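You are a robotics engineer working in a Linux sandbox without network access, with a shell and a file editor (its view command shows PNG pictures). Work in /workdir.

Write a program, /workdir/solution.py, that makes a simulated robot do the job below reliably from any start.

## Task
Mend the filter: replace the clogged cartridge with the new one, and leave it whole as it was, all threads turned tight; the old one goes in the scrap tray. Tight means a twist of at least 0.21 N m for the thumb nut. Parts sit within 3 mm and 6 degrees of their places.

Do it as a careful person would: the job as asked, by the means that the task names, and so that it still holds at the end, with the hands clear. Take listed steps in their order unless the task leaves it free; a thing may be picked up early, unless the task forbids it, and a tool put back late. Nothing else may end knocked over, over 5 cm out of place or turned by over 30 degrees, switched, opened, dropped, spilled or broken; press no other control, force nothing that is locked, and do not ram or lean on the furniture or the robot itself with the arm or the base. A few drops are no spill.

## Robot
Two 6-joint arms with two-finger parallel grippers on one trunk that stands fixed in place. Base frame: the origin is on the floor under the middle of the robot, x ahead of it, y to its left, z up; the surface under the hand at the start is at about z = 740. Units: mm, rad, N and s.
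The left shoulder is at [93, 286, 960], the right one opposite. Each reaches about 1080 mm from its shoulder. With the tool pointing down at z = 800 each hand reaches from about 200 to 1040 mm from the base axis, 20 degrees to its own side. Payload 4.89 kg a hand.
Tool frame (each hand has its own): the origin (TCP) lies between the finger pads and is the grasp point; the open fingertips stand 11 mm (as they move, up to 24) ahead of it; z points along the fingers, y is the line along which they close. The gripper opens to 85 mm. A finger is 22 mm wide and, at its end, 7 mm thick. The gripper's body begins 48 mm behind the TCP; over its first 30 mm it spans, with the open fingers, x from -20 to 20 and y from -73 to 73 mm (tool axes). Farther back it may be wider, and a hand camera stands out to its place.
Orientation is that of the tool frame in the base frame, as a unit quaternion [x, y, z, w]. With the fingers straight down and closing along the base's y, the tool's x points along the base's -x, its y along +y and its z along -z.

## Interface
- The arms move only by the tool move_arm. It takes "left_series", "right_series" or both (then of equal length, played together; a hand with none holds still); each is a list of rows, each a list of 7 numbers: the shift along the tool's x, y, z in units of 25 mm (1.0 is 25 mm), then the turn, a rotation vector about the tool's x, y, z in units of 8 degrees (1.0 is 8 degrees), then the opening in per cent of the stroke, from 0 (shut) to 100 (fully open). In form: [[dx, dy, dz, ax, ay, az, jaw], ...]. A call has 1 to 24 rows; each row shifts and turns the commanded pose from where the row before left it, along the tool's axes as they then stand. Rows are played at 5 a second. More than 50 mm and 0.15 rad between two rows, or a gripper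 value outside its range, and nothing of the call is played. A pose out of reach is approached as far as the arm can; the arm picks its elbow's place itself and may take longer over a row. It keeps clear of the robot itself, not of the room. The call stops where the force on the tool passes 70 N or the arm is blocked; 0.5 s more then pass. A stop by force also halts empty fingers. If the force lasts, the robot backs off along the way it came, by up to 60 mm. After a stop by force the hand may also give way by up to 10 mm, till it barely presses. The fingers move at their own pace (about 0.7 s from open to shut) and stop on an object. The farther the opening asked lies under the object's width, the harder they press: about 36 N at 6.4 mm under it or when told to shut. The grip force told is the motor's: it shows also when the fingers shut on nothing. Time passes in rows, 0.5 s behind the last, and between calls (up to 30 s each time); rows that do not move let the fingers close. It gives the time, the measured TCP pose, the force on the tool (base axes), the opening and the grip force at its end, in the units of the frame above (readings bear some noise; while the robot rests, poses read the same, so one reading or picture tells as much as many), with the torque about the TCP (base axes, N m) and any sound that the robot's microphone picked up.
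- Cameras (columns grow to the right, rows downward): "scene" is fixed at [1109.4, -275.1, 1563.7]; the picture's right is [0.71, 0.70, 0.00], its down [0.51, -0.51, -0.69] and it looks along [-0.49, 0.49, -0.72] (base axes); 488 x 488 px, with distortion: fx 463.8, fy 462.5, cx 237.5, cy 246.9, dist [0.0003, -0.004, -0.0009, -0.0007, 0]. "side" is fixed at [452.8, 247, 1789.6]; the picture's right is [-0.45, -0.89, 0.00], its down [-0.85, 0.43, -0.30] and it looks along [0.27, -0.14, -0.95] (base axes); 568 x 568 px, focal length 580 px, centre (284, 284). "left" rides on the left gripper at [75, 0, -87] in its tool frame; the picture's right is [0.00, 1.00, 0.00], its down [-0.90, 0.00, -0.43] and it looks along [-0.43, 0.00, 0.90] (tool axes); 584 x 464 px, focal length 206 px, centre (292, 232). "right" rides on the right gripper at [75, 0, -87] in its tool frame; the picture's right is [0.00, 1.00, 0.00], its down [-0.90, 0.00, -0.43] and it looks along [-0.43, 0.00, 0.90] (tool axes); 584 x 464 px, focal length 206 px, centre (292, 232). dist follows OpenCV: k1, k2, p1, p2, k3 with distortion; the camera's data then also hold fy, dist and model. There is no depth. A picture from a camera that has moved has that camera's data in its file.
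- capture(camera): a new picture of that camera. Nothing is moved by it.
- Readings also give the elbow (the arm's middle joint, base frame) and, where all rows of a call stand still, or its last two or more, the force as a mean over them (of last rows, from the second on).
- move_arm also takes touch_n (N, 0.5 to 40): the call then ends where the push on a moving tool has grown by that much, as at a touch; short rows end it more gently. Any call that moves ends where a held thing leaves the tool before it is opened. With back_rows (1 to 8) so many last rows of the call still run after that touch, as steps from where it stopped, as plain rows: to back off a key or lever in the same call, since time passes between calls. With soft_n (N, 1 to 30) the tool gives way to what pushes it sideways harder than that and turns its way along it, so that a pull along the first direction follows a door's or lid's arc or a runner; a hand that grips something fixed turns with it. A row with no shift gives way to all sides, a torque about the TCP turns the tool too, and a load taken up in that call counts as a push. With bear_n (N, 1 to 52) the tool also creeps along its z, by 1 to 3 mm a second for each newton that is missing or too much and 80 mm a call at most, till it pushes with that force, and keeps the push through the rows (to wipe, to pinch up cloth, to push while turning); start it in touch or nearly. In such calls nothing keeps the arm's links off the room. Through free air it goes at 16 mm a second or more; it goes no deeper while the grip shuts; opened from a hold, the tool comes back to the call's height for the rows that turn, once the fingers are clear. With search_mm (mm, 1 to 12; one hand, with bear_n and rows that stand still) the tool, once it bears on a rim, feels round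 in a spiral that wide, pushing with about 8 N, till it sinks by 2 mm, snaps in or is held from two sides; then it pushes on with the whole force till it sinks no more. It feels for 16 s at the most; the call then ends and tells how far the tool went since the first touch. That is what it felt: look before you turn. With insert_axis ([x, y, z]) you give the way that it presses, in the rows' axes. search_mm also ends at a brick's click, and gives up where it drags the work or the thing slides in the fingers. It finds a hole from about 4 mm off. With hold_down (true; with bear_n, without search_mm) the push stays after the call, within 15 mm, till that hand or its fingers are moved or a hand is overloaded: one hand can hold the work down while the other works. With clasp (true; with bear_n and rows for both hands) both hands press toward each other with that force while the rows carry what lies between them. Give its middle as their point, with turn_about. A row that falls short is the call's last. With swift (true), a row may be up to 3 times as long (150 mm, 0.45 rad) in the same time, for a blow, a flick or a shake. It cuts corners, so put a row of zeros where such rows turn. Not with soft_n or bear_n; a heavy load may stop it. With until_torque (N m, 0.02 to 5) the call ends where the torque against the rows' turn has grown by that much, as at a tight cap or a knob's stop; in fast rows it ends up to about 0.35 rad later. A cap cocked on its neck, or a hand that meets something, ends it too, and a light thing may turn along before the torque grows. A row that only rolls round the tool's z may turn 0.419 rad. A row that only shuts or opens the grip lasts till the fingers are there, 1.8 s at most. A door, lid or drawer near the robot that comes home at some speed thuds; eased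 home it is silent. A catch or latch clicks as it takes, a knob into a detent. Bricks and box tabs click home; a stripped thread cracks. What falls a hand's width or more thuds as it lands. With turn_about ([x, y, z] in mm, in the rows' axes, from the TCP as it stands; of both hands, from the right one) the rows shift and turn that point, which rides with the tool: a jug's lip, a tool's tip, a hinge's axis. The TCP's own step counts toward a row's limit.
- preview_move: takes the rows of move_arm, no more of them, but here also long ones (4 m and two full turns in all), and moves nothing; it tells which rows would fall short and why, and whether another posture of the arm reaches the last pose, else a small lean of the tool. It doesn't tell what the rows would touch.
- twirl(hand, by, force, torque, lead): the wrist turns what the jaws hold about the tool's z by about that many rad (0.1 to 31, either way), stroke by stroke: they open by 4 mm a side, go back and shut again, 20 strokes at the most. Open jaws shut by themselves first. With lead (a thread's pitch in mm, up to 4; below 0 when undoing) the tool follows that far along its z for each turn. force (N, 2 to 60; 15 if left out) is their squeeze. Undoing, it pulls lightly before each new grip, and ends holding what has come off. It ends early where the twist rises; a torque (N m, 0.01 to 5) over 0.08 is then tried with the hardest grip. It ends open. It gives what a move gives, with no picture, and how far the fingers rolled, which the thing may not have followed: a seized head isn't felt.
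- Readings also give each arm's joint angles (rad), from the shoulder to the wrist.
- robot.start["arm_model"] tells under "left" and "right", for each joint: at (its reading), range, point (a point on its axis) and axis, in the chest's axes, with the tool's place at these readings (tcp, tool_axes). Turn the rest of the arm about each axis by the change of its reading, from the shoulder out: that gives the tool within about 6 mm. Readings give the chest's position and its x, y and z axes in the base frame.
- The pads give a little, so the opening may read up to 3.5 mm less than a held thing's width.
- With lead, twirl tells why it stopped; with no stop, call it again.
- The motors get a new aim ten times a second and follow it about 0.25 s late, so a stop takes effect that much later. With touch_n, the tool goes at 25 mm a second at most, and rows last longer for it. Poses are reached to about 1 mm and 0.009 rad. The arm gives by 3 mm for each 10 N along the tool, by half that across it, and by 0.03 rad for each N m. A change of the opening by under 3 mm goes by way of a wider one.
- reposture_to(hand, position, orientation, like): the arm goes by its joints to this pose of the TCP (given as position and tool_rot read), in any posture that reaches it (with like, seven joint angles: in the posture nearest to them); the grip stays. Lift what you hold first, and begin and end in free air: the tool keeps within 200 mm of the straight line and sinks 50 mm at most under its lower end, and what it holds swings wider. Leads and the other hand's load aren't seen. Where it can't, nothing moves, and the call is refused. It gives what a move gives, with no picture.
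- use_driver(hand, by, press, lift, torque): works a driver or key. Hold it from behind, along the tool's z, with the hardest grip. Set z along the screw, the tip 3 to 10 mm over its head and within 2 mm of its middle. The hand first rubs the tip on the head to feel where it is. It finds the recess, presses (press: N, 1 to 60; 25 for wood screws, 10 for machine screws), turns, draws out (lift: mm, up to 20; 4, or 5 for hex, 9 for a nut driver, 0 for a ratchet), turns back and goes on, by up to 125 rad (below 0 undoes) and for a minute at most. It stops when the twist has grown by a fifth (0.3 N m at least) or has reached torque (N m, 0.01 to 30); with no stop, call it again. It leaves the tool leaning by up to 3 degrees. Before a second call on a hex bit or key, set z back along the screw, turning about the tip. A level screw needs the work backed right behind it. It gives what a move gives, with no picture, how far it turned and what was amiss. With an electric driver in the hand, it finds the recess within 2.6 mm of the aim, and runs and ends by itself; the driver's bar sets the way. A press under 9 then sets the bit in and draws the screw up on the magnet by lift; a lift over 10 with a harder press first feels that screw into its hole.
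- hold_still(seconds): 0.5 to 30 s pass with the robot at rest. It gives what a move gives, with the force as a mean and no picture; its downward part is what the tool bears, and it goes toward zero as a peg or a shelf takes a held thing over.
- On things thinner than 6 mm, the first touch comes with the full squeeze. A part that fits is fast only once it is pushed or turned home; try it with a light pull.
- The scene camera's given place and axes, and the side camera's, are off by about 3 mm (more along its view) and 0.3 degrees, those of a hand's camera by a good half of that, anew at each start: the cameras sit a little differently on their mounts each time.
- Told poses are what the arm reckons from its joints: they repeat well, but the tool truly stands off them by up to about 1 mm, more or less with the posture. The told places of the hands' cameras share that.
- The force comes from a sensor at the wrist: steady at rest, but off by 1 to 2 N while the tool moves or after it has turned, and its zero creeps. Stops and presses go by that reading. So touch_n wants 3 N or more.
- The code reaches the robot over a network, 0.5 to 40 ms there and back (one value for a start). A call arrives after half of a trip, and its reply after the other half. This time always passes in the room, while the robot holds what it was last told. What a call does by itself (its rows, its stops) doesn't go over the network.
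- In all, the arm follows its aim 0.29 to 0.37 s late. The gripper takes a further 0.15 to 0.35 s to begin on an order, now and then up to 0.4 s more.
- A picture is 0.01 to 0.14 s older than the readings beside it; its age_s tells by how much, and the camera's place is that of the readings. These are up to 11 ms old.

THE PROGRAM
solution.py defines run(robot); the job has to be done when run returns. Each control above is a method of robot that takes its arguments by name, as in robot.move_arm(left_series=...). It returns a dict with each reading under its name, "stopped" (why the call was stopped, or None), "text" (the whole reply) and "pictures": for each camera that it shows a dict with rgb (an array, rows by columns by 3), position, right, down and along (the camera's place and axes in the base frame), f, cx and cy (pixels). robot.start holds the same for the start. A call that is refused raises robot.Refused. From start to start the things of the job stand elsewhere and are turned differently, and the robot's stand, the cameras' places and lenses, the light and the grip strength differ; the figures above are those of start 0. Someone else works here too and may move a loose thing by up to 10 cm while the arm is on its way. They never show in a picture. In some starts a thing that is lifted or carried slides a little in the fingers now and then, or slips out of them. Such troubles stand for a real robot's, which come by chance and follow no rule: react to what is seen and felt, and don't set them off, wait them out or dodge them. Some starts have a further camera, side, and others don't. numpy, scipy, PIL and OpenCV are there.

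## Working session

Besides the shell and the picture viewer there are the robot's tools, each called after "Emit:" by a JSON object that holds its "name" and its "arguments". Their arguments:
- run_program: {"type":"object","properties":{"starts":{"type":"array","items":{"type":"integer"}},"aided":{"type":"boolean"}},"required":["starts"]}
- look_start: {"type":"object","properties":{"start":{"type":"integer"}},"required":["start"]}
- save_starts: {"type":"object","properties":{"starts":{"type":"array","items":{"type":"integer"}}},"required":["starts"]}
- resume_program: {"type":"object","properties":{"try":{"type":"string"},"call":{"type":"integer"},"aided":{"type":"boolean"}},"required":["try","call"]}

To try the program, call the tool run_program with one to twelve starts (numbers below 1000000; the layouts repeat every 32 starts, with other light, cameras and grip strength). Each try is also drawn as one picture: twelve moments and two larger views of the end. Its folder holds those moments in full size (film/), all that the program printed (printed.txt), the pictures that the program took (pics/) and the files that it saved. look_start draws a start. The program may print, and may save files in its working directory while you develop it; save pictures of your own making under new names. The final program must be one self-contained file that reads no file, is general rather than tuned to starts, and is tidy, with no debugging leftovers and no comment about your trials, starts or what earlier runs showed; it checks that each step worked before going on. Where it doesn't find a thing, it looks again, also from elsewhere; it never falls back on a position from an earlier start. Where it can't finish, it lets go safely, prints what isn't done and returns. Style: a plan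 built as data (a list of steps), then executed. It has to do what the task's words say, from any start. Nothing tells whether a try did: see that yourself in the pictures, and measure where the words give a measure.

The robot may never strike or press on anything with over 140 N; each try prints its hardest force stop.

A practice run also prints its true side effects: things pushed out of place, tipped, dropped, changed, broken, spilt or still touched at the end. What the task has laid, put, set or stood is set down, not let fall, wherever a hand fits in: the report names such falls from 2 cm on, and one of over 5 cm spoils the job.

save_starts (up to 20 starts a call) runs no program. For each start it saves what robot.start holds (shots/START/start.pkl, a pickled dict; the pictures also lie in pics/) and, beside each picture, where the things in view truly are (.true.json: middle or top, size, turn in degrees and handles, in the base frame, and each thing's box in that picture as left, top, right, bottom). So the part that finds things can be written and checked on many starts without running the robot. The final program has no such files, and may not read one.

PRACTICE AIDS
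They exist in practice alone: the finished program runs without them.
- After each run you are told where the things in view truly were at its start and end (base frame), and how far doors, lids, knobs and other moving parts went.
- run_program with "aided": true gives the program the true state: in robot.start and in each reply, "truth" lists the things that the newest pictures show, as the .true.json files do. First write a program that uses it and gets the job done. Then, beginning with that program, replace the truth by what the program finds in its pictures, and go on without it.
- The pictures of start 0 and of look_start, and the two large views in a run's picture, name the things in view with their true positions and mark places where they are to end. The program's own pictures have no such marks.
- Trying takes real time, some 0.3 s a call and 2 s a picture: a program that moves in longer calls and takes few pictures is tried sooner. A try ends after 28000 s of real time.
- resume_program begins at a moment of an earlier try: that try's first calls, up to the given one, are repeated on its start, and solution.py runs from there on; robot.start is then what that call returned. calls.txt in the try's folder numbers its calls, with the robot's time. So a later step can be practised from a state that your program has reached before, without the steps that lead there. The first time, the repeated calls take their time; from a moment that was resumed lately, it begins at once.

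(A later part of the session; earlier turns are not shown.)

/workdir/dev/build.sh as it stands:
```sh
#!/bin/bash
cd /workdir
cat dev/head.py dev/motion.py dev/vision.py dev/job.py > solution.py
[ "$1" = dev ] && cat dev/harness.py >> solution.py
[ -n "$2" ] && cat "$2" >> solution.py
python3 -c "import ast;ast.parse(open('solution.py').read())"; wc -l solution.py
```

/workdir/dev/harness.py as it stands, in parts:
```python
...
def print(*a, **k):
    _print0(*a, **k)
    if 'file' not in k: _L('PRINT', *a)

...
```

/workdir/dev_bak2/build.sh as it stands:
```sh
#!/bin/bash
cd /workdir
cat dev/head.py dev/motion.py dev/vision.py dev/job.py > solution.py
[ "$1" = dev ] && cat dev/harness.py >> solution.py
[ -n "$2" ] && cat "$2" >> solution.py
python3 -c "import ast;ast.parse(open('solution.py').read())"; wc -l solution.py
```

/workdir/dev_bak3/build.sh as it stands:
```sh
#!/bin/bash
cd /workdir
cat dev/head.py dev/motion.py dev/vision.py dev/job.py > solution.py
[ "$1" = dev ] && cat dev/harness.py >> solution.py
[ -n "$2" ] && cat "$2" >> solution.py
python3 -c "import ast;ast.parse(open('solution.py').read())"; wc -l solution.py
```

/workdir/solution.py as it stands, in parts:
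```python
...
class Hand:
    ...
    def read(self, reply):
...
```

```bash
cd /workdir && sed -n 420,860p solution.py
```

```text
            part, seen = (cv2.filter2D(m, -1, kernel) for m in view.level(colour, grid, table + height))
            score = score + weight * part / np.maximum(seen, 0.3)
            shown = seen > 0.9 if shown is None else shown
        total += score * shown
        count += shown
    return peak(total / (count + 0.2 * (len(views) > 1) + 1e-6), grid, centre, reach, avoid)


def match_boxes(views, boxes, z, centre, reach, cell=3.0, avoid=()):
    """The place within reach of centre that fits an oblong template best, its score and its front's heading."""
    grid = grid_round(centre, reach + 100, cell)
    shares = {}
    for colour in {box[3] for box in boxes}:
        part, seen = np.sum([view.level(colour, grid, z) for view in views], axis=0)
        shares[colour] = part / np.maximum(seen, 1)
    fits = []
    for angle in np.radians(np.arange(0, 360 if any(box[0] for box in boxes) else 180, 6)):
        score = sum(weight * cv2.filter2D(shares[colour], -1, box_kernel(*size, angle, cell))
                    for *size, colour, weight in boxes)
        fits.append((*peak(score, grid, centre, reach, avoid), angle))
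    return max(fits, key=lambda fit: fit[1])


def match_tray(views, table, centre, reach):
    return match_boxes(views, TRAY_BOXES, table + 0.8 * TRAY_RIM, centre, reach)[:2]


def ring_share(view, colour, centre, inner, outer):
    """The share of a level ring that shows a colour."""
    part, seen = view.level(colour, grid_round(centre, outer + 2, 2.0), centre[2])
    ring = ring_kernel(inner, outer, 2.0)
    return float(np.sum(ring * part) / max(np.sum(ring * seen), 0.3))


def edge_normals(view, points, outward):
    pixels = view.project(points)
    along = view.project(points + np.cross(UP, outward) * 0.1) - pixels
    normals = np.c_[along[:, 1], -along[:, 0]] / np.linalg.norm(along, axis=1, keepdims=True)
    facing = np.sign(np.sum(normals * (view.project(points + outward * 0.1) - pixels), axis=1))
    return pixels, normals * facing[:, None]


def silhouette(view, kind, top, outward):
    rim = top + kind.radius * outward
    wall_shows = np.sum((view.position - rim) * outward, axis=1) > 0
    return rim - np.outer(wall_shows, UP) * kind.skirt


def fit_top(view, kind, top):
    """Refine the middle of an upright part's top from its outline; also the share of it that fits."""
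    top, outward, swell = np.array(top, float), circle(96), 0.0
    steps = np.arange(-3.75, 4, 0.5)
    for scale in (2.0, 2.0, 1.5, 1.0, 1.0, 1.0):
        points = silhouette(view, kind, top, outward)
        pixels, normals = edge_normals(view, points, outward)
        samples = pixels[:, None] + normals[:, None] * (swell + steps)[:, None]
        profile = lookup(view.rgb, samples)
        inside, outside = profile[:, :3].mean(axis=1), profile[:, -3:].mean(axis=1)
        step = inside - outside
        size = np.linalg.norm(step, axis=1) + 1e-6
        share = np.clip(np.einsum("nsc,nc->ns", profile[:, 3:-3] - outside[:, None], step) / size[:, None] ** 2, 0, 1)
        miss = 0.5 * share.sum(axis=1) - 2.5
        contrast = size / (np.linalg.norm(inside + outside, axis=1) / 2 + 10)
        usable = lookup(view.free, samples).min(axis=1) * ramp(contrast, 0.12, 0.3)
        weight = np.sqrt(usable / (1 + (miss / scale) ** 2))
        slopes = [np.sum((view.project(points + d) - pixels) * normals, axis=1) for d in np.eye(3)[:2]]
        design = np.r_[np.c_[slopes[0], slopes[1], np.ones(len(miss))] * weight[:, None], 0.5 * np.eye(3)]
        change = np.linalg.lstsq(design, np.r_[miss * weight, 0, 0, -0.5 * swell], rcond=None)[0]
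        top[:2] += change[:2]
        swell += change[2]
    good = float(np.mean(usable * (np.abs(miss) < 1.6)))
    return top, good if abs(swell) < 2.5 else 0.0


def fit_mount(views, sightings, top):
    """The camera's error on its mount and the landmark's place, from views round a landmark of known height."""
    def misses(guess):
        point = np.r_[guess[6:], top[2]]
        errors = []
        for view, pixel in zip(views, sightings):
            view.remount(guess[:6])
            errors.extend((view.project(point) - pixel) / 0.25)
        return np.r_[errors, guess[:3] / 2.0, guess[3:6] / 0.004]

    result = least_squares(misses, np.r_[np.zeros(6), top[:2]], loss="soft_l1", x_scale=[1] * 3 + [0.005] * 3 + [1] * 2)
    spread = 0.25 * float(np.median(np.abs(misses(result.x)[:-6])))
    return result.x[:6], np.r_[result.x[6:], top[2]], spread


def find_slide(view, kind, top, sideways):
    """How far a held part hangs below the given top, from the edges that the fingers don't hide."""
    outward = circle(72)
    open_side = outward[np.abs(outward @ sideways) < 0.8]
    slides = np.arange(-8, 34, 0.25)
    scores = []
    for slide in slides:
        middle = top - slide * UP
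        curves = [(silhouette(view, kind, middle, open_side), open_side, 1.0),
                  (middle + kind.radius * open_side, open_side, 1.0), (middle + kind.hole * outward, outward, 0.7)]
        score = 0.0
        for points, directions, weight in curves:
            pixels, normals = edge_normals(view, points, directions)
            inner, outer = np.moveaxis(lookup(view.rgb, pixels[:, None] + normals[:, None] * [[-1.2], [1.2]]), 1, 0)
            contrast = np.linalg.norm(inner - outer, axis=1) / (np.linalg.norm(inner + outer, axis=1) / 2 + 10)
            score += weight * np.mean(np.tanh(contrast / 0.35))
        scores.append(score)
    scores = ndimage.gaussian_filter1d(scores, 2)
    return float(slides[np.argmax(scores)])


def collar_up(view, top):
    """Whether the nut stands on its head, in a view from aslant: its knurled rim then lies lower than its hole's mouth."""
    grid = grid_round(top, 7, 0.25)
    light = lookup(view.rgb[..., 1], view.project(np.dstack([grid, np.full(grid.shape[:2], top[2])])))
    mouth = grid[light <= (light.min() + np.median(light)) / 2].mean(axis=0)
    rim = replace(KINDS["nut"], hole=0.0, skirt=13)
    return find_slide(view, rim, at_height(mouth, top[2]), view.axes[:, 0]) > 2.8


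TABLE = 740.0
PITCH = 1.25
TWISTS = (0.35, 0.26)               # N m to tighten to; the second where the fingers don't bear the first
NUT_LOOSE = 7.0                     # the nut's height over its seat where its thread begins
ENTRY = {"nut": 16.0, "plate": 39.0, "bowl": 23.0, "new": 12.0}     # height over the seat where the fit gets narrow
LOW_LOOK, HIGH_LOOK = 280.0, 400.0  # camera over the table; from the higher one the hand clears the leaflet
SLID = 8.0                          # a part that has slid so far in the fingers is gripped anew
ROOM = 8.0                          # wanted between the hand and other things
HANDS_APART = 240.0
YAWS = sorted(np.radians(np.arange(-165, 166, 15)), key=abs)
LEANS = np.radians([0, 10, 20, 25, 30, 35, 40, 50])
SIDEWAYS = sorted(YAWS, key=lambda yaw: abs(abs(yaw) - 2.2))
# For righting a fallen part: the hand's lean where the part lies, and where it stands; the last only moves it.
TURNS = np.radians([(20, -70), (30, -60), (45, -45), (-45, 45), (0, 0)])
NECK = 22.0                         # there it is held so far from its upper end,
LOWEST = 29.0                       # but with the TCP so high that the fingers clear the table


def attempt(text, action, *arguments):
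    """Do something and tell whether it worked; if not, print why."""
    try:
        action(*arguments)
        return True
    except Exception as trouble:
        print(f"{text}: {trouble}")
        return False


def clearance(balls, cylinders):
    """The least gap between balls (x, y, z, radius) and upright cylinders (x, y, radius, top)."""
    beside = np.linalg.norm(balls[:, None, :2] - cylinders[:, :2], axis=2) - cylinders[:, 2]
    over = balls[:, None, 2] - cylinders[:, 3]
    return float((np.hypot(np.maximum(beside, 0), np.maximum(over, 0)) - balls[:, 3:]).min())


@dataclass
class Hold:
    """A part in the fingers."""
    name: str
    offset: np.ndarray      # middle of its top in the tool frame, as gripped
    upright: bool = True
    slide: float = 0.0      # how far it is seen to hang lower than that


class Job:
    def __init__(self, robot):
        self.robot = robot
        self.hands = [Hand(robot, "left"), Hand(robot, "right")]
        self.hand = self.hands[0]
        self.table = TABLE
        self.rod = self.tray = self.hold = None
        self.filter_heading = 0.0
        self.place = {name: "rod" for name in KINDS} | {"new": "table"}
        self.top = {}           # where parts off the rod were last seen, put or lost
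        self.views = []         # from the first look round
        self.misses = []        # (top, yaw) of grips that came to nothing

    # ---- moving

    def other_hand(self):
        return self.hands[1 - self.hands.index(self.hand)]

    def stow(self, hand):
        """Take a hand up and in, with the arm straight ahead of its shoulder and so within the robot's width."""
        base = hand.chain.base
        parked = np.array([base[0] + 350, base[1] * 0.7, self.table + HIGH_LOOK])
        hand.move(at_height(hand.aim, max(hand.aim[2], self.table + NUT_TOP + 45)), step=25)
        on_the_way = hand.aim + (parked - hand.aim) * min(1.0, 120 / max(apart(parked, hand.aim), 1.0))
        hand.move(at_height(on_the_way, max(hand.aim[2], self.table + 260)))
        if not hand.move(parked, 0.0, 0.0, opening=STROKE) and not hand.stopped:
            hand.move(at_height(hand.aim, parked[2]))
            hand.swing(parked)

    def make_way(self, position):
        """Move the idle hand aside for the working one, gently and no farther than needed."""
        idle = self.other_hand()
        if apart(idle.aim, position) < HANDS_APART - 10:
            aside = math.sqrt(HANDS_APART ** 2 - (position[0] - idle.aim[0]) ** 2)
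            idle.move(np.array([idle.aim[0], position[1] + math.copysign(aside, idle.chain.base[1]), idle.aim[2]]), touch=5)

    def change_hands(self):
        self.stow(self.hand)
        self.hand = self.other_hand()

    def held_top(self):
        return self.hand.position + self.hand.axes @ self.hold.offset - self.hold.slide * UP

    def tcp_for(self, top, yaw):
        """Where the TCP stands when the held part's top is at this place."""
        return top + self.hold.slide * UP - attitude(yaw, self.hand.lean) @ self.hold.offset

    def clear_height(self):
        """The TCP's height at which the hand and its load pass over the filter."""
        hang = FINGERTIPS
        if self.hold:
            hang = max(hang, self.hand.position[2] - self.held_top()[2] + KINDS[self.hold.name].height)
        return self.table + NUT_TOP + 16 + hang

    def move(self, *args, **options):
        arrived = self.hand.move(*args, **options)
        self.check_hold()
        return arrived

    def check_hold(self):
        if self.hold and self.hand.width < 2 * KINDS[self.hold.name].radius - 12:
            name = self.hold.name
            self.top[name], self.place[name], self.hold = at_height(self.hand.position, self.table), "lost", None
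            raise Setback(f"the {KINDS[name].label} slipped out of the fingers")

    def travel(self, position, yaw, lean, opening=None, clear=None):
        """Up to the clear height, across, and down to a pose at or over that height."""
        hand, clear = self.hand, clear or self.clear_height()
        self.make_way(position)
        if hand.aim[2] < clear - 2:
            self.move(at_height(hand.aim, clear), step=25)
        position = at_height(position, max(position[2], clear))
        across = at_height(position, max(position[2], hand.aim[2]))
        if hand.chain.solve(across, yaw, lean) is None:
            across = position
        for stop in hand.route(across, yaw, lean):
            if not self.move(stop[:3], *stop[3:], step=20 if self.hold else 40, opening=opening):
                raise Setback(f"the hand didn't get to {np.round(stop[:3])}: {hand.stopped}")
        if across[2] > position[2] + 1 and not self.move(position, touch=10):
            raise Setback("the hand met something on its way down")

    def obstacles(self, name, at_rod=False):
        """Upright cylinders (x, y, radius, top) round all things but this part."""
        things = [(*(self.rod + along * heading(self.filter_heading)[:2]), 55, self.table + 35) for along in (-42, 0, 42)]
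        if not at_rod:
            built = [KINDS[other] for other, place in self.place.items() if place == "rod"]
            things += [(*self.rod, 5, self.table + NUT_TOP)]
            things += [(*self.rod, kind.radius, self.table + kind.seat + kind.height) for kind in built]
        if self.tray is not None:
            things.append((*self.tray, 78, self.table + TRAY_RIM))
        for other, top in self.top.items():
            if other != name and self.place[other] in ("table", "tray"):
                things.append((top[0], top[1], KINDS[other].radius, top[2]))
        return np.array(things)

    def room(self, name, position, yaw, lean):
        """The gap round the open hand at a part, which it must also reach from the clear height."""
        kind, hand = KINDS[name], self.hand
        balls = hand.outline(position, yaw, lean, 2 * kind.radius + 20)
        above = at_height(position, self.table + NUT_TOP + 20 + kind.height + kind.grip)
        if balls is None or hand.chain.solve(above, yaw, lean) is None:
            return -np.inf
        if any(np.linalg.norm(position - place) < 4 and abs(yaw - tried) < 0.7 for place, tried in self.misses):
            limit = 0.0
        else:
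            limit = ROOM
        return min(limit, clearance(balls, self.obstacles(name, apart(position, self.rod) < 20)))

    def best_yaw(self, name, top, lean):
        """The plainest yaw at which the hand holds and sees a part there with room to spare, and that room."""
        kind = KINDS[name]
        things = self.obstacles(name, apart(top, self.rod) < 20)
        position = top + kind.grip * UP
        best = (None, -np.inf)
        for yaw in YAWS:
            camera = position + attitude(yaw, lean) @ CAMERA
            sight = np.array([[*(top + share * (camera - top)), (1 - share) * kind.radius] for share in (0.3, 0.5, 0.7)])
            room = min(self.room(name, position, yaw, lean), max(clearance(sight, things), 1.0))
            if room > best[1]:
                best = (yaw, room)
            if room >= ROOM:
                break
        return best

    def choose_grip(self, name, top, goal):
        """Yaw and lean for taking a part, such that the hand can also bring it to its goal."""
        best = (None, None, -5.0)
        for lean in LEANS[:1] if name == "nut" and goal == "rod" else LEANS:
            yaw, room = self.best_yaw(name, top, lean)
            if room > best[2] and goal != "table":
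                room = min(room, self.best_yaw(name, self.goal_top(name, goal), lean)[1])
            if room > best[2]:
                best = (yaw, lean, room)
            if room >= ROOM:
                break
        if best[0] is None:
            raise OutOfReach(f"no grip brings the {KINDS[name].label} to the {goal}")
        return best[:2]

    def goal_top(self, name, goal):
        kind = KINDS[name]
        if goal == "tray":
            return at_height(self.tray, self.table + TRAY_FLOOR + kind.height)
        return at_height(self.rod, self.table + kind.seat + kind.height)

    # ---- looking

    def look(self):
        hand = self.hand
        hand.rest()
        self.check_hold()
        view = View(self.robot.capture(camera=hand.side)["pictures"][hand.side], hand.width, hand.mount)
        if self.hold:
            kind = KINDS[self.hold.name]
            gripped = hand.position + hand.axes @ self.hold.offset
            self.hold.slide = find_slide(view, kind, gripped, hand.axes[:, 1])
            view.hide(self.held_top(), kind.radius + 4, kind.height)
        return view

    def look_down_on(self, point, height, yaws=YAWS):
        """A picture with the camera straight over a point, or as near to that as the arm reaches."""
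        chain = self.hand.chain
        camera = at_height(point, self.table + height)
        inward = at_height(chain.base - camera, 0) / apart(chain.base, camera)
        for back in range(0, 400, 30):
            for yaw in yaws:
                position = camera + back * inward - attitude(yaw, 0) @ CAMERA
                if chain.solve(position, yaw, 0.0) is not None:
                    self.travel(position, yaw, 0.0, opening=STROKE)
                    return self.look()
        raise OutOfReach(f"the camera doesn't get over {np.round(point[:2])}")

    def look_around(self, centre, wide):
        """Pictures from high over a place and its surroundings."""
        span = 300 if wide else 190
        offsets = [(-span / 2, span), (span / 4, 0), (-span / 2, -span)] + [(-span, 0)] * wide
        return [self.look_down_on(centre[:2] + offset, HIGH_LOOK, YAWS[:1]) for offset in offsets]

    def taken(self, name):
        """Circles in which another thing than this part is known to stand."""
        others = [(*top[:2], 25) for other, top in self.top.items() if other != name and self.place[other] == "table"]
        return others + [(*self.rod, 55)]

    def spot(self, name, view, guess):
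        """The top of a part that stands near guess in this view, or None."""
        kind = KINDS[name]
        place, score = match_rings([view], upright_rings(kind), self.table, guess, 125, 1.5, self.taken(name))
        if score < 0.6 or ring_share(view, "wood", at_height(place, self.table), 40, 80) < 0.25:
            return None
        top = at_height(place, self.table + kind.height)
        top, good = (top, 1.0) if kind.faint else fit_top(view, kind, top)
        return top if good > 0.6 else None

    def spot_fallen(self, name, view, guess, reach):
        """The middle of a part on its side, or of the bowl on its head, and the way from there to its foot; or None."""
        kind = KINDS[name]
        for x, y, radius, top in self.obstacles(name):
            view.hide(np.array([x, y, top]), radius * (1.2 if kind.flat else 1.05), top - self.table)
        place, score, angle = match_boxes([view], lying_boxes(kind), self.table + kind.radius, guess, reach, 2.5)
        foot = -heading(angle)
        if name == "bowl":
            upturned = match_rings([view], UPTURNED_BOWL_RINGS, self.table, guess, reach)
            if upturned[1] > score:
                (place, score), foot = upturned, UP
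        if score < 1.1 or ring_share(view, "wood", at_height(place, self.table), 55, 95) < 0.72:
            return None
        return place, foot

    def guesses(self, name):
        """Places to look for a part, each with the camera's height: first where it was, then farther."""
        if name in self.top:
            yield self.top[name], LOW_LOOK
        for wide in (False, True):
            views, tried = self.look_around(self.rod, wide), self.taken(name)
            for _ in range(2):
                place, score = match_rings(views, upright_rings(KINDS[name]), self.table, self.rod, 550, 2.5, tried)
                if score > 0.4:
                    tried.append((*place, 40))
                    yield place, HIGH_LOOK
            for view in views:
                fallen = self.spot_fallen(name, view, view.position, 380)
                if fallen:
                    yield fallen[0], HIGH_LOOK

    def find_standing(self, name, guess, height):
        """The top of a part near guess, once it stands still right under the camera; or None."""
        looked_high = False
        for _ in range(6):
            view = self.look_down_on(guess, height)
            top = self.spot(name, view, guess)
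            looked_high |= height == HIGH_LOOK
            if top is None and looked_high:
                break
            if top is None:
                height = HIGH_LOOK
            elif height == HIGH_LOOK or apart(top, guess) > 8:
                guess, height = top, LOW_LOOK
            else:
                self.top[name], self.place[name] = top, "table"
                self.follow_others(name, view)
                return top
        return None

    def find_fallen(self, name, guess):
        """As spot_fallen, once the part lies still right under the camera; and that view."""
        for _ in range(4):
            view = self.look_down_on(guess, HIGH_LOOK)
            fallen = self.spot_fallen(name, view, guess, 200)
            if fallen is None:
                break
            if apart(fallen[0], guess) < 12:
                return (*fallen, view) if self.spot(name, view, guess) is None else None
            guess = fallen[0]
        return None

    def find_on_rod(self, name):
        """The top of a part that has dropped onto the rod, or None: its place from above, its height from aslant."""
        if apart(self.top[name], self.rod) > 40:
            return None
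        kind, seated = KINDS[name], self.goal_top(name, "rod")
        view = self.look_down_on(self.rod, LOW_LOOK)
        if ring_share(view, kind.colour, seated, kind.hole + 3, min(kind.radius - 2, 17)) < 0.6:
            return None
        highest = fit_top(view, kind, seated)[0] + 26 * UP
        self.travel(highest, 0.0, 0.0)
        return highest - find_slide(self.look(), kind, highest, self.hand.axes[:, 1]) * UP

    def locate(self, name):
        """Find a part on the table, and stand it up again if it has fallen."""
        for guess, height in self.guesses(name):
            for _ in range(4):
                top = self.find_standing(name, guess, height)
                if top is not None:
                    return top
                fallen = self.find_fallen(name, guess)
                if fallen is None:
                    break
                self.turn_fallen(name, *fallen)
```

```bash
cd /workdir && sed -n 860,1318p solution.py
```

```text
                self.turn_fallen(name, *fallen)
                guess, height = self.top[name], LOW_LOOK
        raise Setback(f"the {KINDS[name].label} is nowhere to be seen")

    def follow_others(self, name, view):
        """Keep up with the other parts whose places show in this view."""
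        for other, top in self.top.items():
            if other != name and self.place[other] == "table" and view.shows(top + (KINDS[other].radius + 8) * circle(12)):
                found = self.spot(other, view, top)
                self.top[other] = top if found is None else found

    def look_in_tray(self):
        """Find the tray, and tell whether anything lies in it."""
        for wide in (None, False, True):
            if wide is not None:
                self.tray = match_tray(self.look_around(self.rod, wide), self.table, self.rod, 600)[0]
            for _ in range(3 if self.tray is not None else 0):
                view = self.look_down_on(self.tray, HIGH_LOOK)
                place, score = match_tray([view], self.table, self.tray, 150)
                if score < 0.3:
                    break
                shift, self.tray = apart(place, self.tray), place
                if shift < 25 and score > 0.45:
                    return ring_share(view, "red", at_height(place, self.table + TRAY_RIM), 0, 48) < 0.87
        raise Setback("the scrap tray is nowhere to be seen")

    def bare_spots(self, name, view, chains, liked, radius):
        """Spots of bare table, away from all other things, that these arms reach; the nearest to the liked one first."""
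        cell = 10.0
        grid = grid_round(self.rod, 400, cell)
        bare = cv2.filter2D(view.level("wood", grid, self.table)[0], -1, ring_kernel(0, radius, cell))
        others = [(top, 115) for other, top in self.top.items() if other != name and self.place[other] == "table"]
        for centre, distance in others + [(self.rod, 160)] + [(self.tray, 150)] * (self.tray is not None):
            bare[np.linalg.norm(grid - centre[:2], axis=-1) < distance] = 0
        bare[grid[..., 0] > self.rod[0] + 20] = 0
        for place in sorted(grid[bare > 0.95], key=lambda place: apart(place, liked)):
            above = at_height(place, self.table + LOW_LOOK)
            if all(chain.solve(above, 0.0, 0.0) is not None for chain in chains):
                yield place

    # ---- taking and putting

    def shut_on(self, name):
        """Shut the fingers and check that they hold something of this part's width."""
        hand, kind = self.hand, KINDS[name]
        hand.grip(0)
        if abs(hand.width - 2 * kind.radius) > 3.5:
            hand.grip(2 * kind.radius + 20)
            raise Setback(f"the {kind.label} wasn't between the fingers")

    def note_hold(self, name, top):
        """Note how an upright part sits in the fingers, and let go if that isn't as it was meant to be."""
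        hand = self.hand
        offset = hand.axes.T @ (top - hand.position)
        self.hold = Hold(name, offset * (1, 0, 1))
        self.look()
        if abs(self.hold.slide) > 5.5:
            self.hold = None
            raise Setback(f"the {KINDS[name].label} doesn't sit in the fingers as expected")
        self.place[name] = "hand"

    def lower_round(self, name, top, yaw, lean):
        """Bring the open fingers round a part; on the table, only if it is seen there still or was found there twice."""
        kind = KINDS[name]
        self.travel(top + kind.grip * UP, yaw, lean, opening=2 * kind.radius + 20)
        if self.place[name] == "table" and not kind.faint:
            if not self.move(top + (FINGERTIPS + 14) * UP, touch=8):
                raise Setback(f"the hand met something over the {kind.label}")
            view = self.look()
            again, good = fit_top(view, kind, top)
            if name == "nut" and good > 0.45 and collar_up(view, top):
                self.turn_fallen(name, top, UP, self.look_down_on(top, HIGH_LOOK))
                raise Setback("the thumb nut stood on its head")
            if good > 0.45 and apart(again, top) < 2.5:
                top = (top + again) / 2
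            elif sum(apart(place, top) < 3 for place, _ in self.misses) < 2:
                raise Setback(f"the {kind.label} isn't where it was")
        if not self.move(top + kind.grip * UP, touch=6):
            raise Setback(f"the fingers met something at the {kind.label}")
        self.hand.trim(top)
        return top

    def unscrew(self):
        hand = self.hand
        self.place["nut"] = "rod"
        self.lower_round("nut", self.nut_top(), 0.0, 0.0)
        reason = hand.twirl(by=-31, lead=-PITCH)
        if abs(hand.width - 2 * KINDS["nut"].radius) > 3.5:
            hand.opening = hand.width
            raise Setback(f"the thumb nut didn't come off: {reason}")
        hand.opening = 0
        self.note_hold("nut", hand.position - KINDS["nut"].grip * UP)

    def nut_top(self):
        """Touch the nut's top with the shut fingers."""
        hand = self.hand
        touching = at_height(self.rod, self.table + NUT_TOP + FINGERTIPS)
        self.travel(touching + 24 * UP, 0.0, 0.0, opening=0)
        hand.grip(0)
        if self.move(touching - 10 * UP, step=2, touch=3):
            raise Setback("the thumb nut wasn't felt on the filter")
        top = at_height(self.rod, hand.position[2] - FINGERTIPS)
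        self.move(hand.aim + 12 * UP)
        return top

    def take(self, name, goal):
        top = self.goal_top(name, "rod") if self.place[name] == "rod" else None
        if self.place[name] == "lost":
            top = self.find_on_rod(name)
        if name == "nut" and top is not None:
            return self.unscrew()
        if top is None:
            top = self.locate(name)
        yaw, lean = self.choose_grip(name, top, goal)
        self.misses.append((top + KINDS[name].grip * UP, yaw))
        top = self.lower_round(name, top, yaw, lean)
        self.shut_on(name)
        self.note_hold(name, top)
        self.misses = []

    def lift(self):
        """Raise the held part till it is seen to hang clear over the rod."""
        for _ in range(4):
            if self.hand.position[2] < self.clear_height() - 3:
                self.move(at_height(self.hand.aim, self.clear_height()), step=10)
            view = self.look()
            if self.hand.position[2] > self.clear_height() - 6:
                return view
        raise Setback(f"the {KINDS[self.hold.name].label} doesn't come clear")

    def bring_over(self, top):
        name = self.hold.name
        yaw, room = self.best_yaw(name, top, self.hand.lean)
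        if room < -5:
            raise Setback(f"the hand doesn't get the {KINDS[name].label} there as it holds it")
        self.travel(self.tcp_for(top, yaw), yaw, self.hand.lean)
        return self.look()

    def feel_down(self, height, margin):
        """Go down till something bears, gently within a margin round this height; tell whether anything does."""
        hand = self.hand
        if hand.aim[2] < height + margin + 1 or self.move(at_height(hand.aim, height + margin), touch=5):
            self.move(at_height(hand.aim, height - margin), step=2, touch=3.5)
        return bool(hand.stopped)

    def sink(self, top, loose=0.0):
        """Lower the held part till it bears, or the fingers bear beside it; tell how far over the given top it is."""
        bears = self.feel_down(self.tcp_for(top, self.hand.yaw)[2] + loose, 6.0)
        self.look()
        if not bears:
            return -np.inf
        if self.hand.lowest() < top[2] - KINDS[self.hold.name].height + 0.5:
            return 0.0
        return self.held_top()[2] - top[2] - loose

    def release(self, place):
        hand, name = self.hand, self.hold.name
        self.top[name], self.place[name], self.hold = self.held_top(), place, None
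        hand.grip(2 * KINDS[name].radius + 18)
        self.move(at_height(hand.aim, self.clear_height()), step=20)

    def set_down(self, top, place):
        """Let go once the part bears at the right height, going by the look before the touch or the one after it."""
        for _ in range(3):
            before = self.hold.slide
            over = self.sink(top)
            if min(abs(over), abs(over + self.hold.slide - before)) < 3.2:
                return self.release(place)
        raise Setback(f"the {KINDS[self.hold.name].label} didn't come to stand on the {place}")

    def put_on_table(self, chains=None):
        name, view, chains = self.hold.name, self.lift(), chains or [self.hand.chain]
        towards = np.mean([chain.base[1] for chain in chains]) - self.rod[1]
        for _ in range(4):
            place = next(self.bare_spots(name, view, chains, self.rod + (-90, math.copysign(150, towards)), 45), None)
            if place is not None:
                top = at_height(place, self.table + KINDS[name].height)
                self.bring_over(top)
                return self.set_down(top, "table")
            inward = self.hand.chain.base - self.hand.aim
            self.move(self.hand.aim + at_height(inward, 0) * 0.1 + 35 * UP)
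            view = self.look()
        raise Setback("there is no bare spot on the table")

    def put_in_tray(self):
        self.lift()
        for _ in range(4):
            top = self.goal_top(self.hold.name, "tray")
            place, score = match_tray([self.bring_over(top)], self.table, self.tray, 150)
            if score < 0.25:
                break
            shift, self.tray = apart(place, self.tray), place
            if shift < 12:
                return self.set_down(top, "tray")
        raise Setback("the scrap tray isn't where it was")

    def put_on_rod(self):
        hand, name = self.hand, self.hold.name
        kind, seated, origin = KINDS[name], self.goal_top(name, "rod"), self.held_top()
        self.lift()
        if abs(self.hold.slide) < SLID:
            self.bring_over(seated)
        elif apart(origin, self.rod) > 40:
            self.set_down(origin, "table")
        if self.hold is None or abs(self.hold.slide) >= SLID:
            raise Setback(f"the {kind.label} has slid too far in the fingers")
        if self.move(self.tcp_for(seated + (ENTRY[name] + 6) * UP, hand.yaw), touch=5):
            hand.trim(self.tcp_for(seated, hand.yaw))
        for _ in range(4):
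            over = self.sink(seated, NUT_LOOSE if name == "nut" else 0.0)
            if abs(over) < 2.8:
                break
            if over > 0:
                hand.search()
                self.move(hand.aim + 1.0 * UP)
        else:
            raise Setback(f"the {kind.label} doesn't go down onto its seat")
        if name != "nut":
            return self.release("rod")
        self.place[name], self.hold = "rod", None
        hand.grip(2 * kind.radius + 10)
        self.move(at_height(hand.aim, seated[2] + NUT_LOOSE + kind.grip), touch=6)

    # ---- righting a fallen part

    def turning_pose(self, name, middle, yaw, leans, standing):
        """The pose (position, yaw, lean) that holds a part by its neck, as it stands or lies about a spot."""
        kind, foot = KINDS[name], heading(yaw) * np.sign(leans[0])
        neck = max(kind.height - NECK, LOWEST - 2)
        if standing:
            return at_height(middle, self.table + neck) + foot * (LOWEST - kind.radius), yaw, leans[1]
        return at_height(middle, self.table + LOWEST) - foot * (neck - kind.height / 2), yaw, leans[0]

    def best_pick(self, name, middle, foot):
        """The best way to take a fallen part: its merit, the pose and the leans."""
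        kind, upturned = KINDS[name], foot[2] > 0.5
        picks = []
        for leans in TURNS[-3:] if kind.flat else TURNS:
            along = math.atan2(foot[1], foot[0]) + (leans[0] < 0) * math.pi
            period = math.tau if kind.headed and any(leans) else math.pi
            yaws = SIDEWAYS if upturned else [along + period * k + off for off in (0, -0.2, 0.2) for k in range(-3, 2)]
            for yaw in (yaw for yaw in yaws if abs(yaw) < 3.7):
                pose = self.turning_pose(name, middle, yaw, leans, upturned)
                drawback = 10 * max(0.0, -attitude(*pose[1:])[0, 2] - 0.35) if any(leans) else ROOM - 2
                picks.append((self.room(name, *pose) - drawback, pose, leans))
        return max(picks, key=lambda pick: pick[0])

    def plan_turn(self, name, middle, foot, view):
        """Poses for taking a fallen part and for setting it down: upright, or so that there is room to go on."""
        merit, pick, leans = self.best_pick(name, middle, foot)
        standing = (foot[2] > 0.5) != any(leans)
        spots = self.bare_spots(name, view, [self.hand.chain], middle, 55) if merit > -12 else ()
        for spot in itertools.islice(spots, 0, 600, 8):
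            for yaw in SIDEWAYS:
                put = self.turning_pose(name, spot, yaw, leans, standing)
                if attitude(*put[1:])[0, 2] > -0.05 and self.room(name, *put) >= ROOM:
                    turned = attitude(*put[1:]) @ attitude(*pick[1:]).T @ foot
                    if (standing and any(leans)) or self.best_pick(name, spot, turned)[0] > ROOM / 2:
                        return pick, put
        raise OutOfReach(f"the hand has no way to right the {KINDS[name].label}")

    def turning_height(self, name, pick, put):
        """The least height at which the hand and the part in it keep clear of all things between these poses."""
        things = self.obstacles(name)
        for height in np.arange(max(pick[0][2], put[0][2]) + 24, self.clear_height(), 30):
            poses = np.linspace(*(np.r_[position[:2], height, yaw, lean] for position, yaw, lean in (pick, put)), 14)
            outlines = ((self.hand.outline(pose[:3], *pose[3:], 60), [[*pose[:3], 80]]) for pose in poses)
            if all(hand is not None and clearance(np.r_[hand, part], things) > ROOM for hand, part in outlines):
                return height
        return self.clear_height()

    def turn_fallen(self, name, middle, foot, view):
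        """Lay down a part that stands on its head, stand up one that lies, or first move it to where there is room."""
        hand = self.hand
        self.top[name], self.place[name] = at_height(middle, self.table), "lost"
        pick, put = self.plan_turn(name, middle, foot, view)
        self.misses.append(pick[:2])
        self.travel(*pick, opening=2 * KINDS[name].radius + 20)
        self.move(pick[0], touch=6)
        if hand.position[2] > pick[0][2] + 15:
            raise Setback(f"the fingers met something at the {KINDS[name].label}")
        self.shut_on(name)
        self.hold, self.misses = Hold(name, np.zeros(3), upright=False), []
        self.travel(*put, clear=self.turning_height(name, pick, put))
        self.feel_down(put[0][2], 12.0)
        self.release("lost")

    # ---- the plan's steps

    def find_filter(self):
        """Find the filter from above and take the hand on its side for the work."""
        self.stow(self.other_hand())
        middle, tried = np.array([720.0, 60.0]), []
        for wide in (False, True):
            self.views = self.look_around(middle, wide)
            for _ in range(3):
                guess = match_rings(self.views, FILTER_RINGS, self.table, middle, 520, 3.0, tried)[0]
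                view = self.look_down_on(guess, HIGH_LOOK)
                place, score = match_rings([view], FILTER_RINGS, self.table, guess, 40, 1.5)
                if score > 0.55:
                    self.rod = place
                    self.views.append(view)
                    if apart(place, self.other_hand().chain.base) < apart(place, self.hand.chain.base):
                        self.change_hands()
                    return
                tried.append((*guess, 50))
        raise Setback("the filter is nowhere to be seen")

    def gauge_filter(self):
        """Measure the rod's place and the camera's seat on the hand, by looking at the nut from all sides."""
        hand, views, sightings = self.hand, [], []
        stations = [(0, 260, 30), (-90, 200, 20), (-150, 260, 75), (0, 190, 75), (150, 215, 75), (90, 200, 20), (0, 190, 0)]
        for yaw, height, ahead in stations:
            yaw = math.radians(yaw)
            position = at_height(self.rod, self.table + height) - attitude(yaw, 0)[:, 0] * ahead
            options = [(position + step * (at_height(hand.chain.base, position[2]) - position), yaw * share)
                       for step in np.arange(0, 0.15, 0.015) for share in (1.0, 0.85)]
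            pose = next((pose for pose in options if hand.chain.solve(*pose, 0.0) is not None), None)
            if pose is None:
                continue
            self.travel(*pose, 0.0, opening=STROKE)
            view = self.look()
            self.views.append(view)
            place, score = match_rings([view], FILTER_RINGS[:3], self.table, self.rod, 15, 1.0)
            top, good = fit_top(view, KINDS["nut"], at_height(place, self.table + NUT_TOP))
            if score > 0.3 and good > 0.6:
                views.append(view)
                sightings.append(view.project(top))
        if len(views) < 4:
            raise Setback("the thumb nut wasn't seen from enough sides")
        self.rod = fit_mount(views, sightings, at_height(self.rod, self.table + NUT_TOP))[1][:2]
        felt = self.nut_top()
        mount, top, spread = fit_mount(views, sightings, felt)
        if spread > 0.6:
            raise Setback("the views of the thumb nut don't agree")
        hand.mount, self.rod, self.table = mount, top[:2], felt[2] - NUT_TOP

    def note_things(self):
        """Note where the tray and the new cartridge stand and how the filter is turned, to keep clear of them."""
        place, score = match_tray(self.views, self.table, self.rod, 600)
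        if score > 0.3:
            self.tray = place
        kind = KINDS["new"]
        place, score = match_rings(self.views, upright_rings(kind), self.table, self.rod, 450, 2.0, self.taken("new"))
        if score > 0.4:
            self.top["new"] = at_height(place, self.table + kind.height)
        self.filter_heading = match_boxes(self.views, FILTER_BOXES, self.table + 25, self.rod, 5)[2]
        self.views = []

    def shift(self, name, goal):
        """Bring a part from where it is to the table, the tray or its seat on the rod."""
        if self.place[name] == goal:
            return
        try:
            self.take(name, goal)
        except OutOfReach:
            return self.relay(name, goal)
        {"table": self.put_on_table, "tray": self.put_in_tray, "rod": self.put_on_rod}[goal]()

    def scrap(self, name):
        """Put a part in the tray, unless it has dropped in, and see it there."""
        filled = self.look_in_tray()
        if self.place[name] == "tray" and not filled:
            self.place[name] = "lost"
        if self.place[name] not in ("lost", "tray") or not filled:
            self.shift(name, "tray")
            if not self.look_in_tray():
                raise Setback(f"the {KINDS[name].label} doesn't show in the scrap tray")
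        self.place[name] = "tray"

    def relay(self, name, goal):
        """Pass a part between the hands by way of the table."""
        chains = [hand.chain for hand in self.hands]
        if goal == "tray":
            self.take(name, "table")
            self.put_on_table(chains)
        self.change_hands()
        try:
            if goal == "tray":
                self.take(name, "tray")
                return self.put_in_tray()
            self.take(name, "table")
            self.put_on_table(chains)
        finally:
            self.free_hand()
            self.change_hands()
        self.shift(name, goal)

    def tighten(self):
        """Turn the nut, which stands between the fingers, till it is tight, and feel that it is down on the bowl."""
        hand = self.hand
        tight = any("torque asked for" in hand.twirl(by=31, lead=PITCH, torque=twist) for twist in TWISTS)
        hand.grip(2 * KINDS["nut"].radius + 20)
        height = self.nut_top()[2] - self.table - NUT_TOP
        if abs(height) > 1.5:
            raise Setback(f"the thumb nut stands {height:.1f} mm off its seat")
        if not tight:
            raise Setback("the thumb nut doesn't take the twist")

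    def free_hand(self):
        """Set down whatever is held, and take the hand away."""
        hand = self.hand
        for _ in range(2):
            if self.hold and self.hold.upright:
                attempt("set down what is held", self.put_on_table)
        if self.hold:
            hand.move(at_height(hand.aim, self.table), step=4, touch=4)
            self.release("lost")
        if hand.opening < hand.width - 1:
            hand.grip(hand.width + 16)
        self.stow(hand)


@dataclass(frozen=True)
class Step:
    text: str
    action: str             # a method of Job
    arguments: tuple = ()
    tries: int = 12
    remedy: tuple = ()      # steps that go before another try


def take_off(*names):
    return [Step(f"put the {KINDS[name].label} aside", "shift", (name, "table")) for name in names]


def put_on(*names):
    return [Step(f"put the {KINDS[name].label} on the filter", "shift", (name, "rod")) for name in names]


def build_plan():
    reseat = (*take_off("nut", "bowl"), *put_on("bowl", "nut"))
    return [
        Step("find the filter", "find_filter", tries=2),
        Step("measure the filter's place", "gauge_filter", tries=3),
        Step("note what stands round it", "note_things"),
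        *take_off("nut", "bowl", "plate"),
        Step("put the clogged cartridge in the scrap tray", "scrap", ("old",)),
        *put_on("new", "plate", "bowl", "nut"),
        Step("turn the thumb nut tight", "tighten", tries=3, remedy=reseat),
    ]


def perform(job, step):
    for count in range(step.tries):
        if count and not all(perform(job, remedy) for remedy in step.remedy):
            return False
        if attempt(step.text, getattr(job, step.action), *step.arguments):
            return True
        attempt("free the hand", job.free_hand)
    return False


def run(robot):
    job, plan = Job(robot), build_plan()
    while plan and perform(job, plan[0]):
        plan.pop(0)
    attempt("take the hand away", job.free_hand)
    print("Not done: " + "; ".join(step.text for step in plan) if plan else "The filter is mended.")
```

```bash
cd /workdir && cat dev/drops2.py && cat dev/harness.py && python3 - <<'E'
import ast,re
src=open('solution.py').read()
t=ast.parse(src)
names=set()
for n in ast.walk(t):
    if isinstance(n,(ast.FunctionDef,ast.ClassDef)): names.add(n.name)
for n in t.body:
    if isinstance(n,ast.Assign):
        for x in ast.walk(n.targets[0]):
            if isinstance(x,ast.Name): names.add(x.id)
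    if isinstance(n,(ast.Import,ast.ImportFrom)):
        for a in n.names: names.add(a.asname or a.name)
for n in sorted(names):
    if len(re.findall(r'\b'+n+r'\b',src))<2: print('unused',n)
E
ls runs | tail -12
```

```text
_plan_of_drops = {}
_lift0 = Job.lift
def _lift(self):
    name = self.hold.name; rng = _S['rng']; hand = self.hand
    at_rod = apart(hand.aim, self.rod) < 20
    key = (name, at_rod)
    if _plan_of_drops.get(key):
        mode = _plan_of_drops[key].pop(0)
        if mode == 'straight':
            self.move(hand.aim + UP * rng.uniform(15, 125 if name in ('old', 'bowl') or not at_rod else 35), step=10)
        else:
            _lift0(self)
            place = hand.aim[:2] if not at_rod else self.rod + (rng.uniform(-170, -110), rng.uniform(-60, 120))
            self.travel(at_height(place, self.clear_height()), rng.uniform(-1.0, 1.0) * (apart(place, hand.chain.base) < 820), rng.uniform(0.6, 0.68))
            self.move(at_height(place, self.table + KINDS[name].height + rng.uniform(25, 70)), touch=8)
        hand.grip(2 * KINDS[name].radius + 12); hand.rest(0.7); hand.move(hand.aim + 30 * UP); hand.grip(0)
        if abs(hand.lean) > 0.5: hand.move(hand.aim + 40 * UP)
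        print(f'[forced {mode} drop of {name}]', end=' ')
        self.check_hold()
    return _lift0(self)
Job.lift = _lift
_run0 = run
def run(robot):
    rng = _S['rng'] = np.random.default_rng(int(robot.start['pictures']['left']['rgb'].sum()) % 100000)
    pick = lambda *o: list(o[rng.integers(len(o))])
    _plan_of_drops.update({('bowl', True): pick(['straight'], ['straight'], ['tilt']), ('old', True): pick(['straight'], ['tilt']), ('plate', True): pick([], ['straight']),
        ('new', False): pick(['tilt'], ['tilt', 'straight']), ('bowl', False): pick(['tilt'], ['tilt', 'straight'])})
    _run0(robot)


# ---------------- practice harness (logging only) ----------------
import json as _json, functools as _ft, time as _time, traceback as _tb
np.set_printoptions(precision=1, suppress=True, linewidth=220)
_NAMES = {'nut':'thumb nut','bowl':'filter bowl','plate':'press plate','old':'clogged cartridge','new':'new cartridge'}
_log = open('log.txt', 'w'); _S = {'t': 0, 'truth': {}, 'n': 0, 'job': None, 'depth': 0, 'off': None}
def _L(*a): print(f"[{_S['t']:6.1f}]" + ' ' * _S['depth'], *a, file=_log, flush=True)
def _truth(rep):
    t = rep.get('truth') or []
    for x in (t.get('things', t) if isinstance(t, dict) else t):
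        c = np.array(x.get('centre', x.get('top'))); k = x['name']; old = _S['truth'].get(k); job = _S['job']
        held = job and job.hold and _NAMES[job.hold.name] == k
        if old and not held and not old.get('held') and np.linalg.norm(old['c'] - c) > 3.5 and k != 'scrap': _L('TRUE moved', k, old['c'], c, 'tilt', x.get('tilt'))
        _S['truth'][k] = dict(x, c=c, held=held)
_read0 = Hand.read
def _read(self, reply):
    _S['t'] = reply['time']; r = _read0(self, reply); _truth(reply)
    s = reply['stopped']
    if s and 'changed by as much' not in s: _L('stopped:', s[:130], self.position)
    if s and 'blocked' in s: print('BLOCKED', s[:100], self.position)
    if 'as far as the arm can' in reply['text']: print('SHORT', self.position, reply['text'].split('as far as the arm can')[1][:140].split('\n')[0], reply[self.side + '_joint angles'])
    return r
Hand.read = _read
def _wrap(cls, name, after=None):
    f = getattr(cls, name)
    @_ft.wraps(f)
    def g(self, *a, **k):
        _S['depth'] += 1
        try: r = f(self, *a, **k)
        finally: _S['depth'] -= 1
        _L(name, *[x for x in a if not isinstance(x, (View, list))], k or '', '->', after(self, r, *a) if after else r)
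        return r
    setattr(cls, name, g)
def _true_top(name):
    x = _S['truth'].get(_NAMES[name]); return None if x is None else x['c'] + [0, 0, KINDS[name].height / 2]
def _err(name, top):
    t = _true_top(name); return '' if t is None or top is None else f" err {top - t} tilt {_S['truth'][_NAMES[name]]['tilt']}"
_look0 = Job.look
def _look(self):
    rb = self.robot; job = self
    class P:
        def capture(_, camera):
            rep = rb.capture(camera=camera); _truth(rep); c = rep['pictures'][camera]; _S['n'] += 1
            f = f"v{_S['n']:03d}"; cv2.imwrite(f + '.png', c['rgb'][:, :, ::-1])
            _json.dump({**{k: (v.tolist() if hasattr(v, 'tolist') else v) for k, v in c.items() if k != 'rgb'}, 'tcp': job.hand.position.tolist(), 'axes': job.hand.axes.tolist(), 'width': job.hand.width, 'mount': job.hand.mount.tolist(), 'table': job.table, 'truth': rep.get('truth') or []}, open(f + '.json', 'w'))
            return rep
    self.robot = P()
    try: v = _look0(self)
    finally: self.robot = rb
    h = self.hand
    _L(f"look v{_S['n']:03d}", h.side[0], h.position, np.degrees([h.yaw, h.lean]).round(), (f"{self.hold.name} w{h.width} slide {self.hold.slide:.1f}" + _err(self.hold.name, self.held_top())) if self.hold else '')
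    return v
Job.look = _look
_wrap(Job, 'spot', lambda s, r, name, *a: f"{r}" + _err(name, r))
for _n in ('choose_grip',): _wrap(Job, _n, lambda s, r, *a: np.degrees(r).round())
for _n in ('sink', 'nut_top', 'release', 'shift', 'change_hands', 'find_on_rod', 'spot_fallen', 'plan_turn', 'scrap'): _wrap(Job, _n)
_wrap(Job, 'look_in_tray', lambda s, r: (s.tray, r))
_wrap(Job, 'find_filter', lambda s, r: s.rod)
_wrap(Job, 'note_things', lambda s, r: (s.tray, s.top, math.degrees(s.filter_heading)))
_wrap(Job, 'gauge_filter', lambda s, r: (s.rod, round(s.table, 1), s.hand.mount[:3], np.degrees(s.hand.mount[3:]).round(2)))
_wrap(Hand, 'swing'); _wrap(Job, 'turning_height', lambda s, r, *a: r - s.table)
_wrap(Hand, 'search', lambda s, r: (print('search', end='; '), s.position)[1])
_wrap(Hand, 'twirl', lambda s, r: (r, s.position, s.width))
_init0 = Job.__init__
def _init(self, robot): _init0(self, robot); _S['job'] = self; _truth(robot.start)
Job.__init__ = _init
_print0 = print
def print(*a, **k):
    _print0(*a, **k)
    if 'file' not in k: _L('PRINT', *a)

def attempt(text, action, *arguments):
    try:
        action(*arguments); return True
    except Exception as trouble:
        print(f"{text}: {trouble}")
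        if not isinstance(trouble, Setback): print(_tb.format_exc()[-600:])
        return False
unused run
026_start175
026_start176
027_start160
027_start164
027_start170
027_start173
028_start160
028_start162
028_start164
028_start170
028_start173
028_start174
```

```bash
cd /workdir && cp solution.py dev/final_candidate1.py && dev/build.sh dev dev/drops2.py
```

```text
1426 solution.py
```

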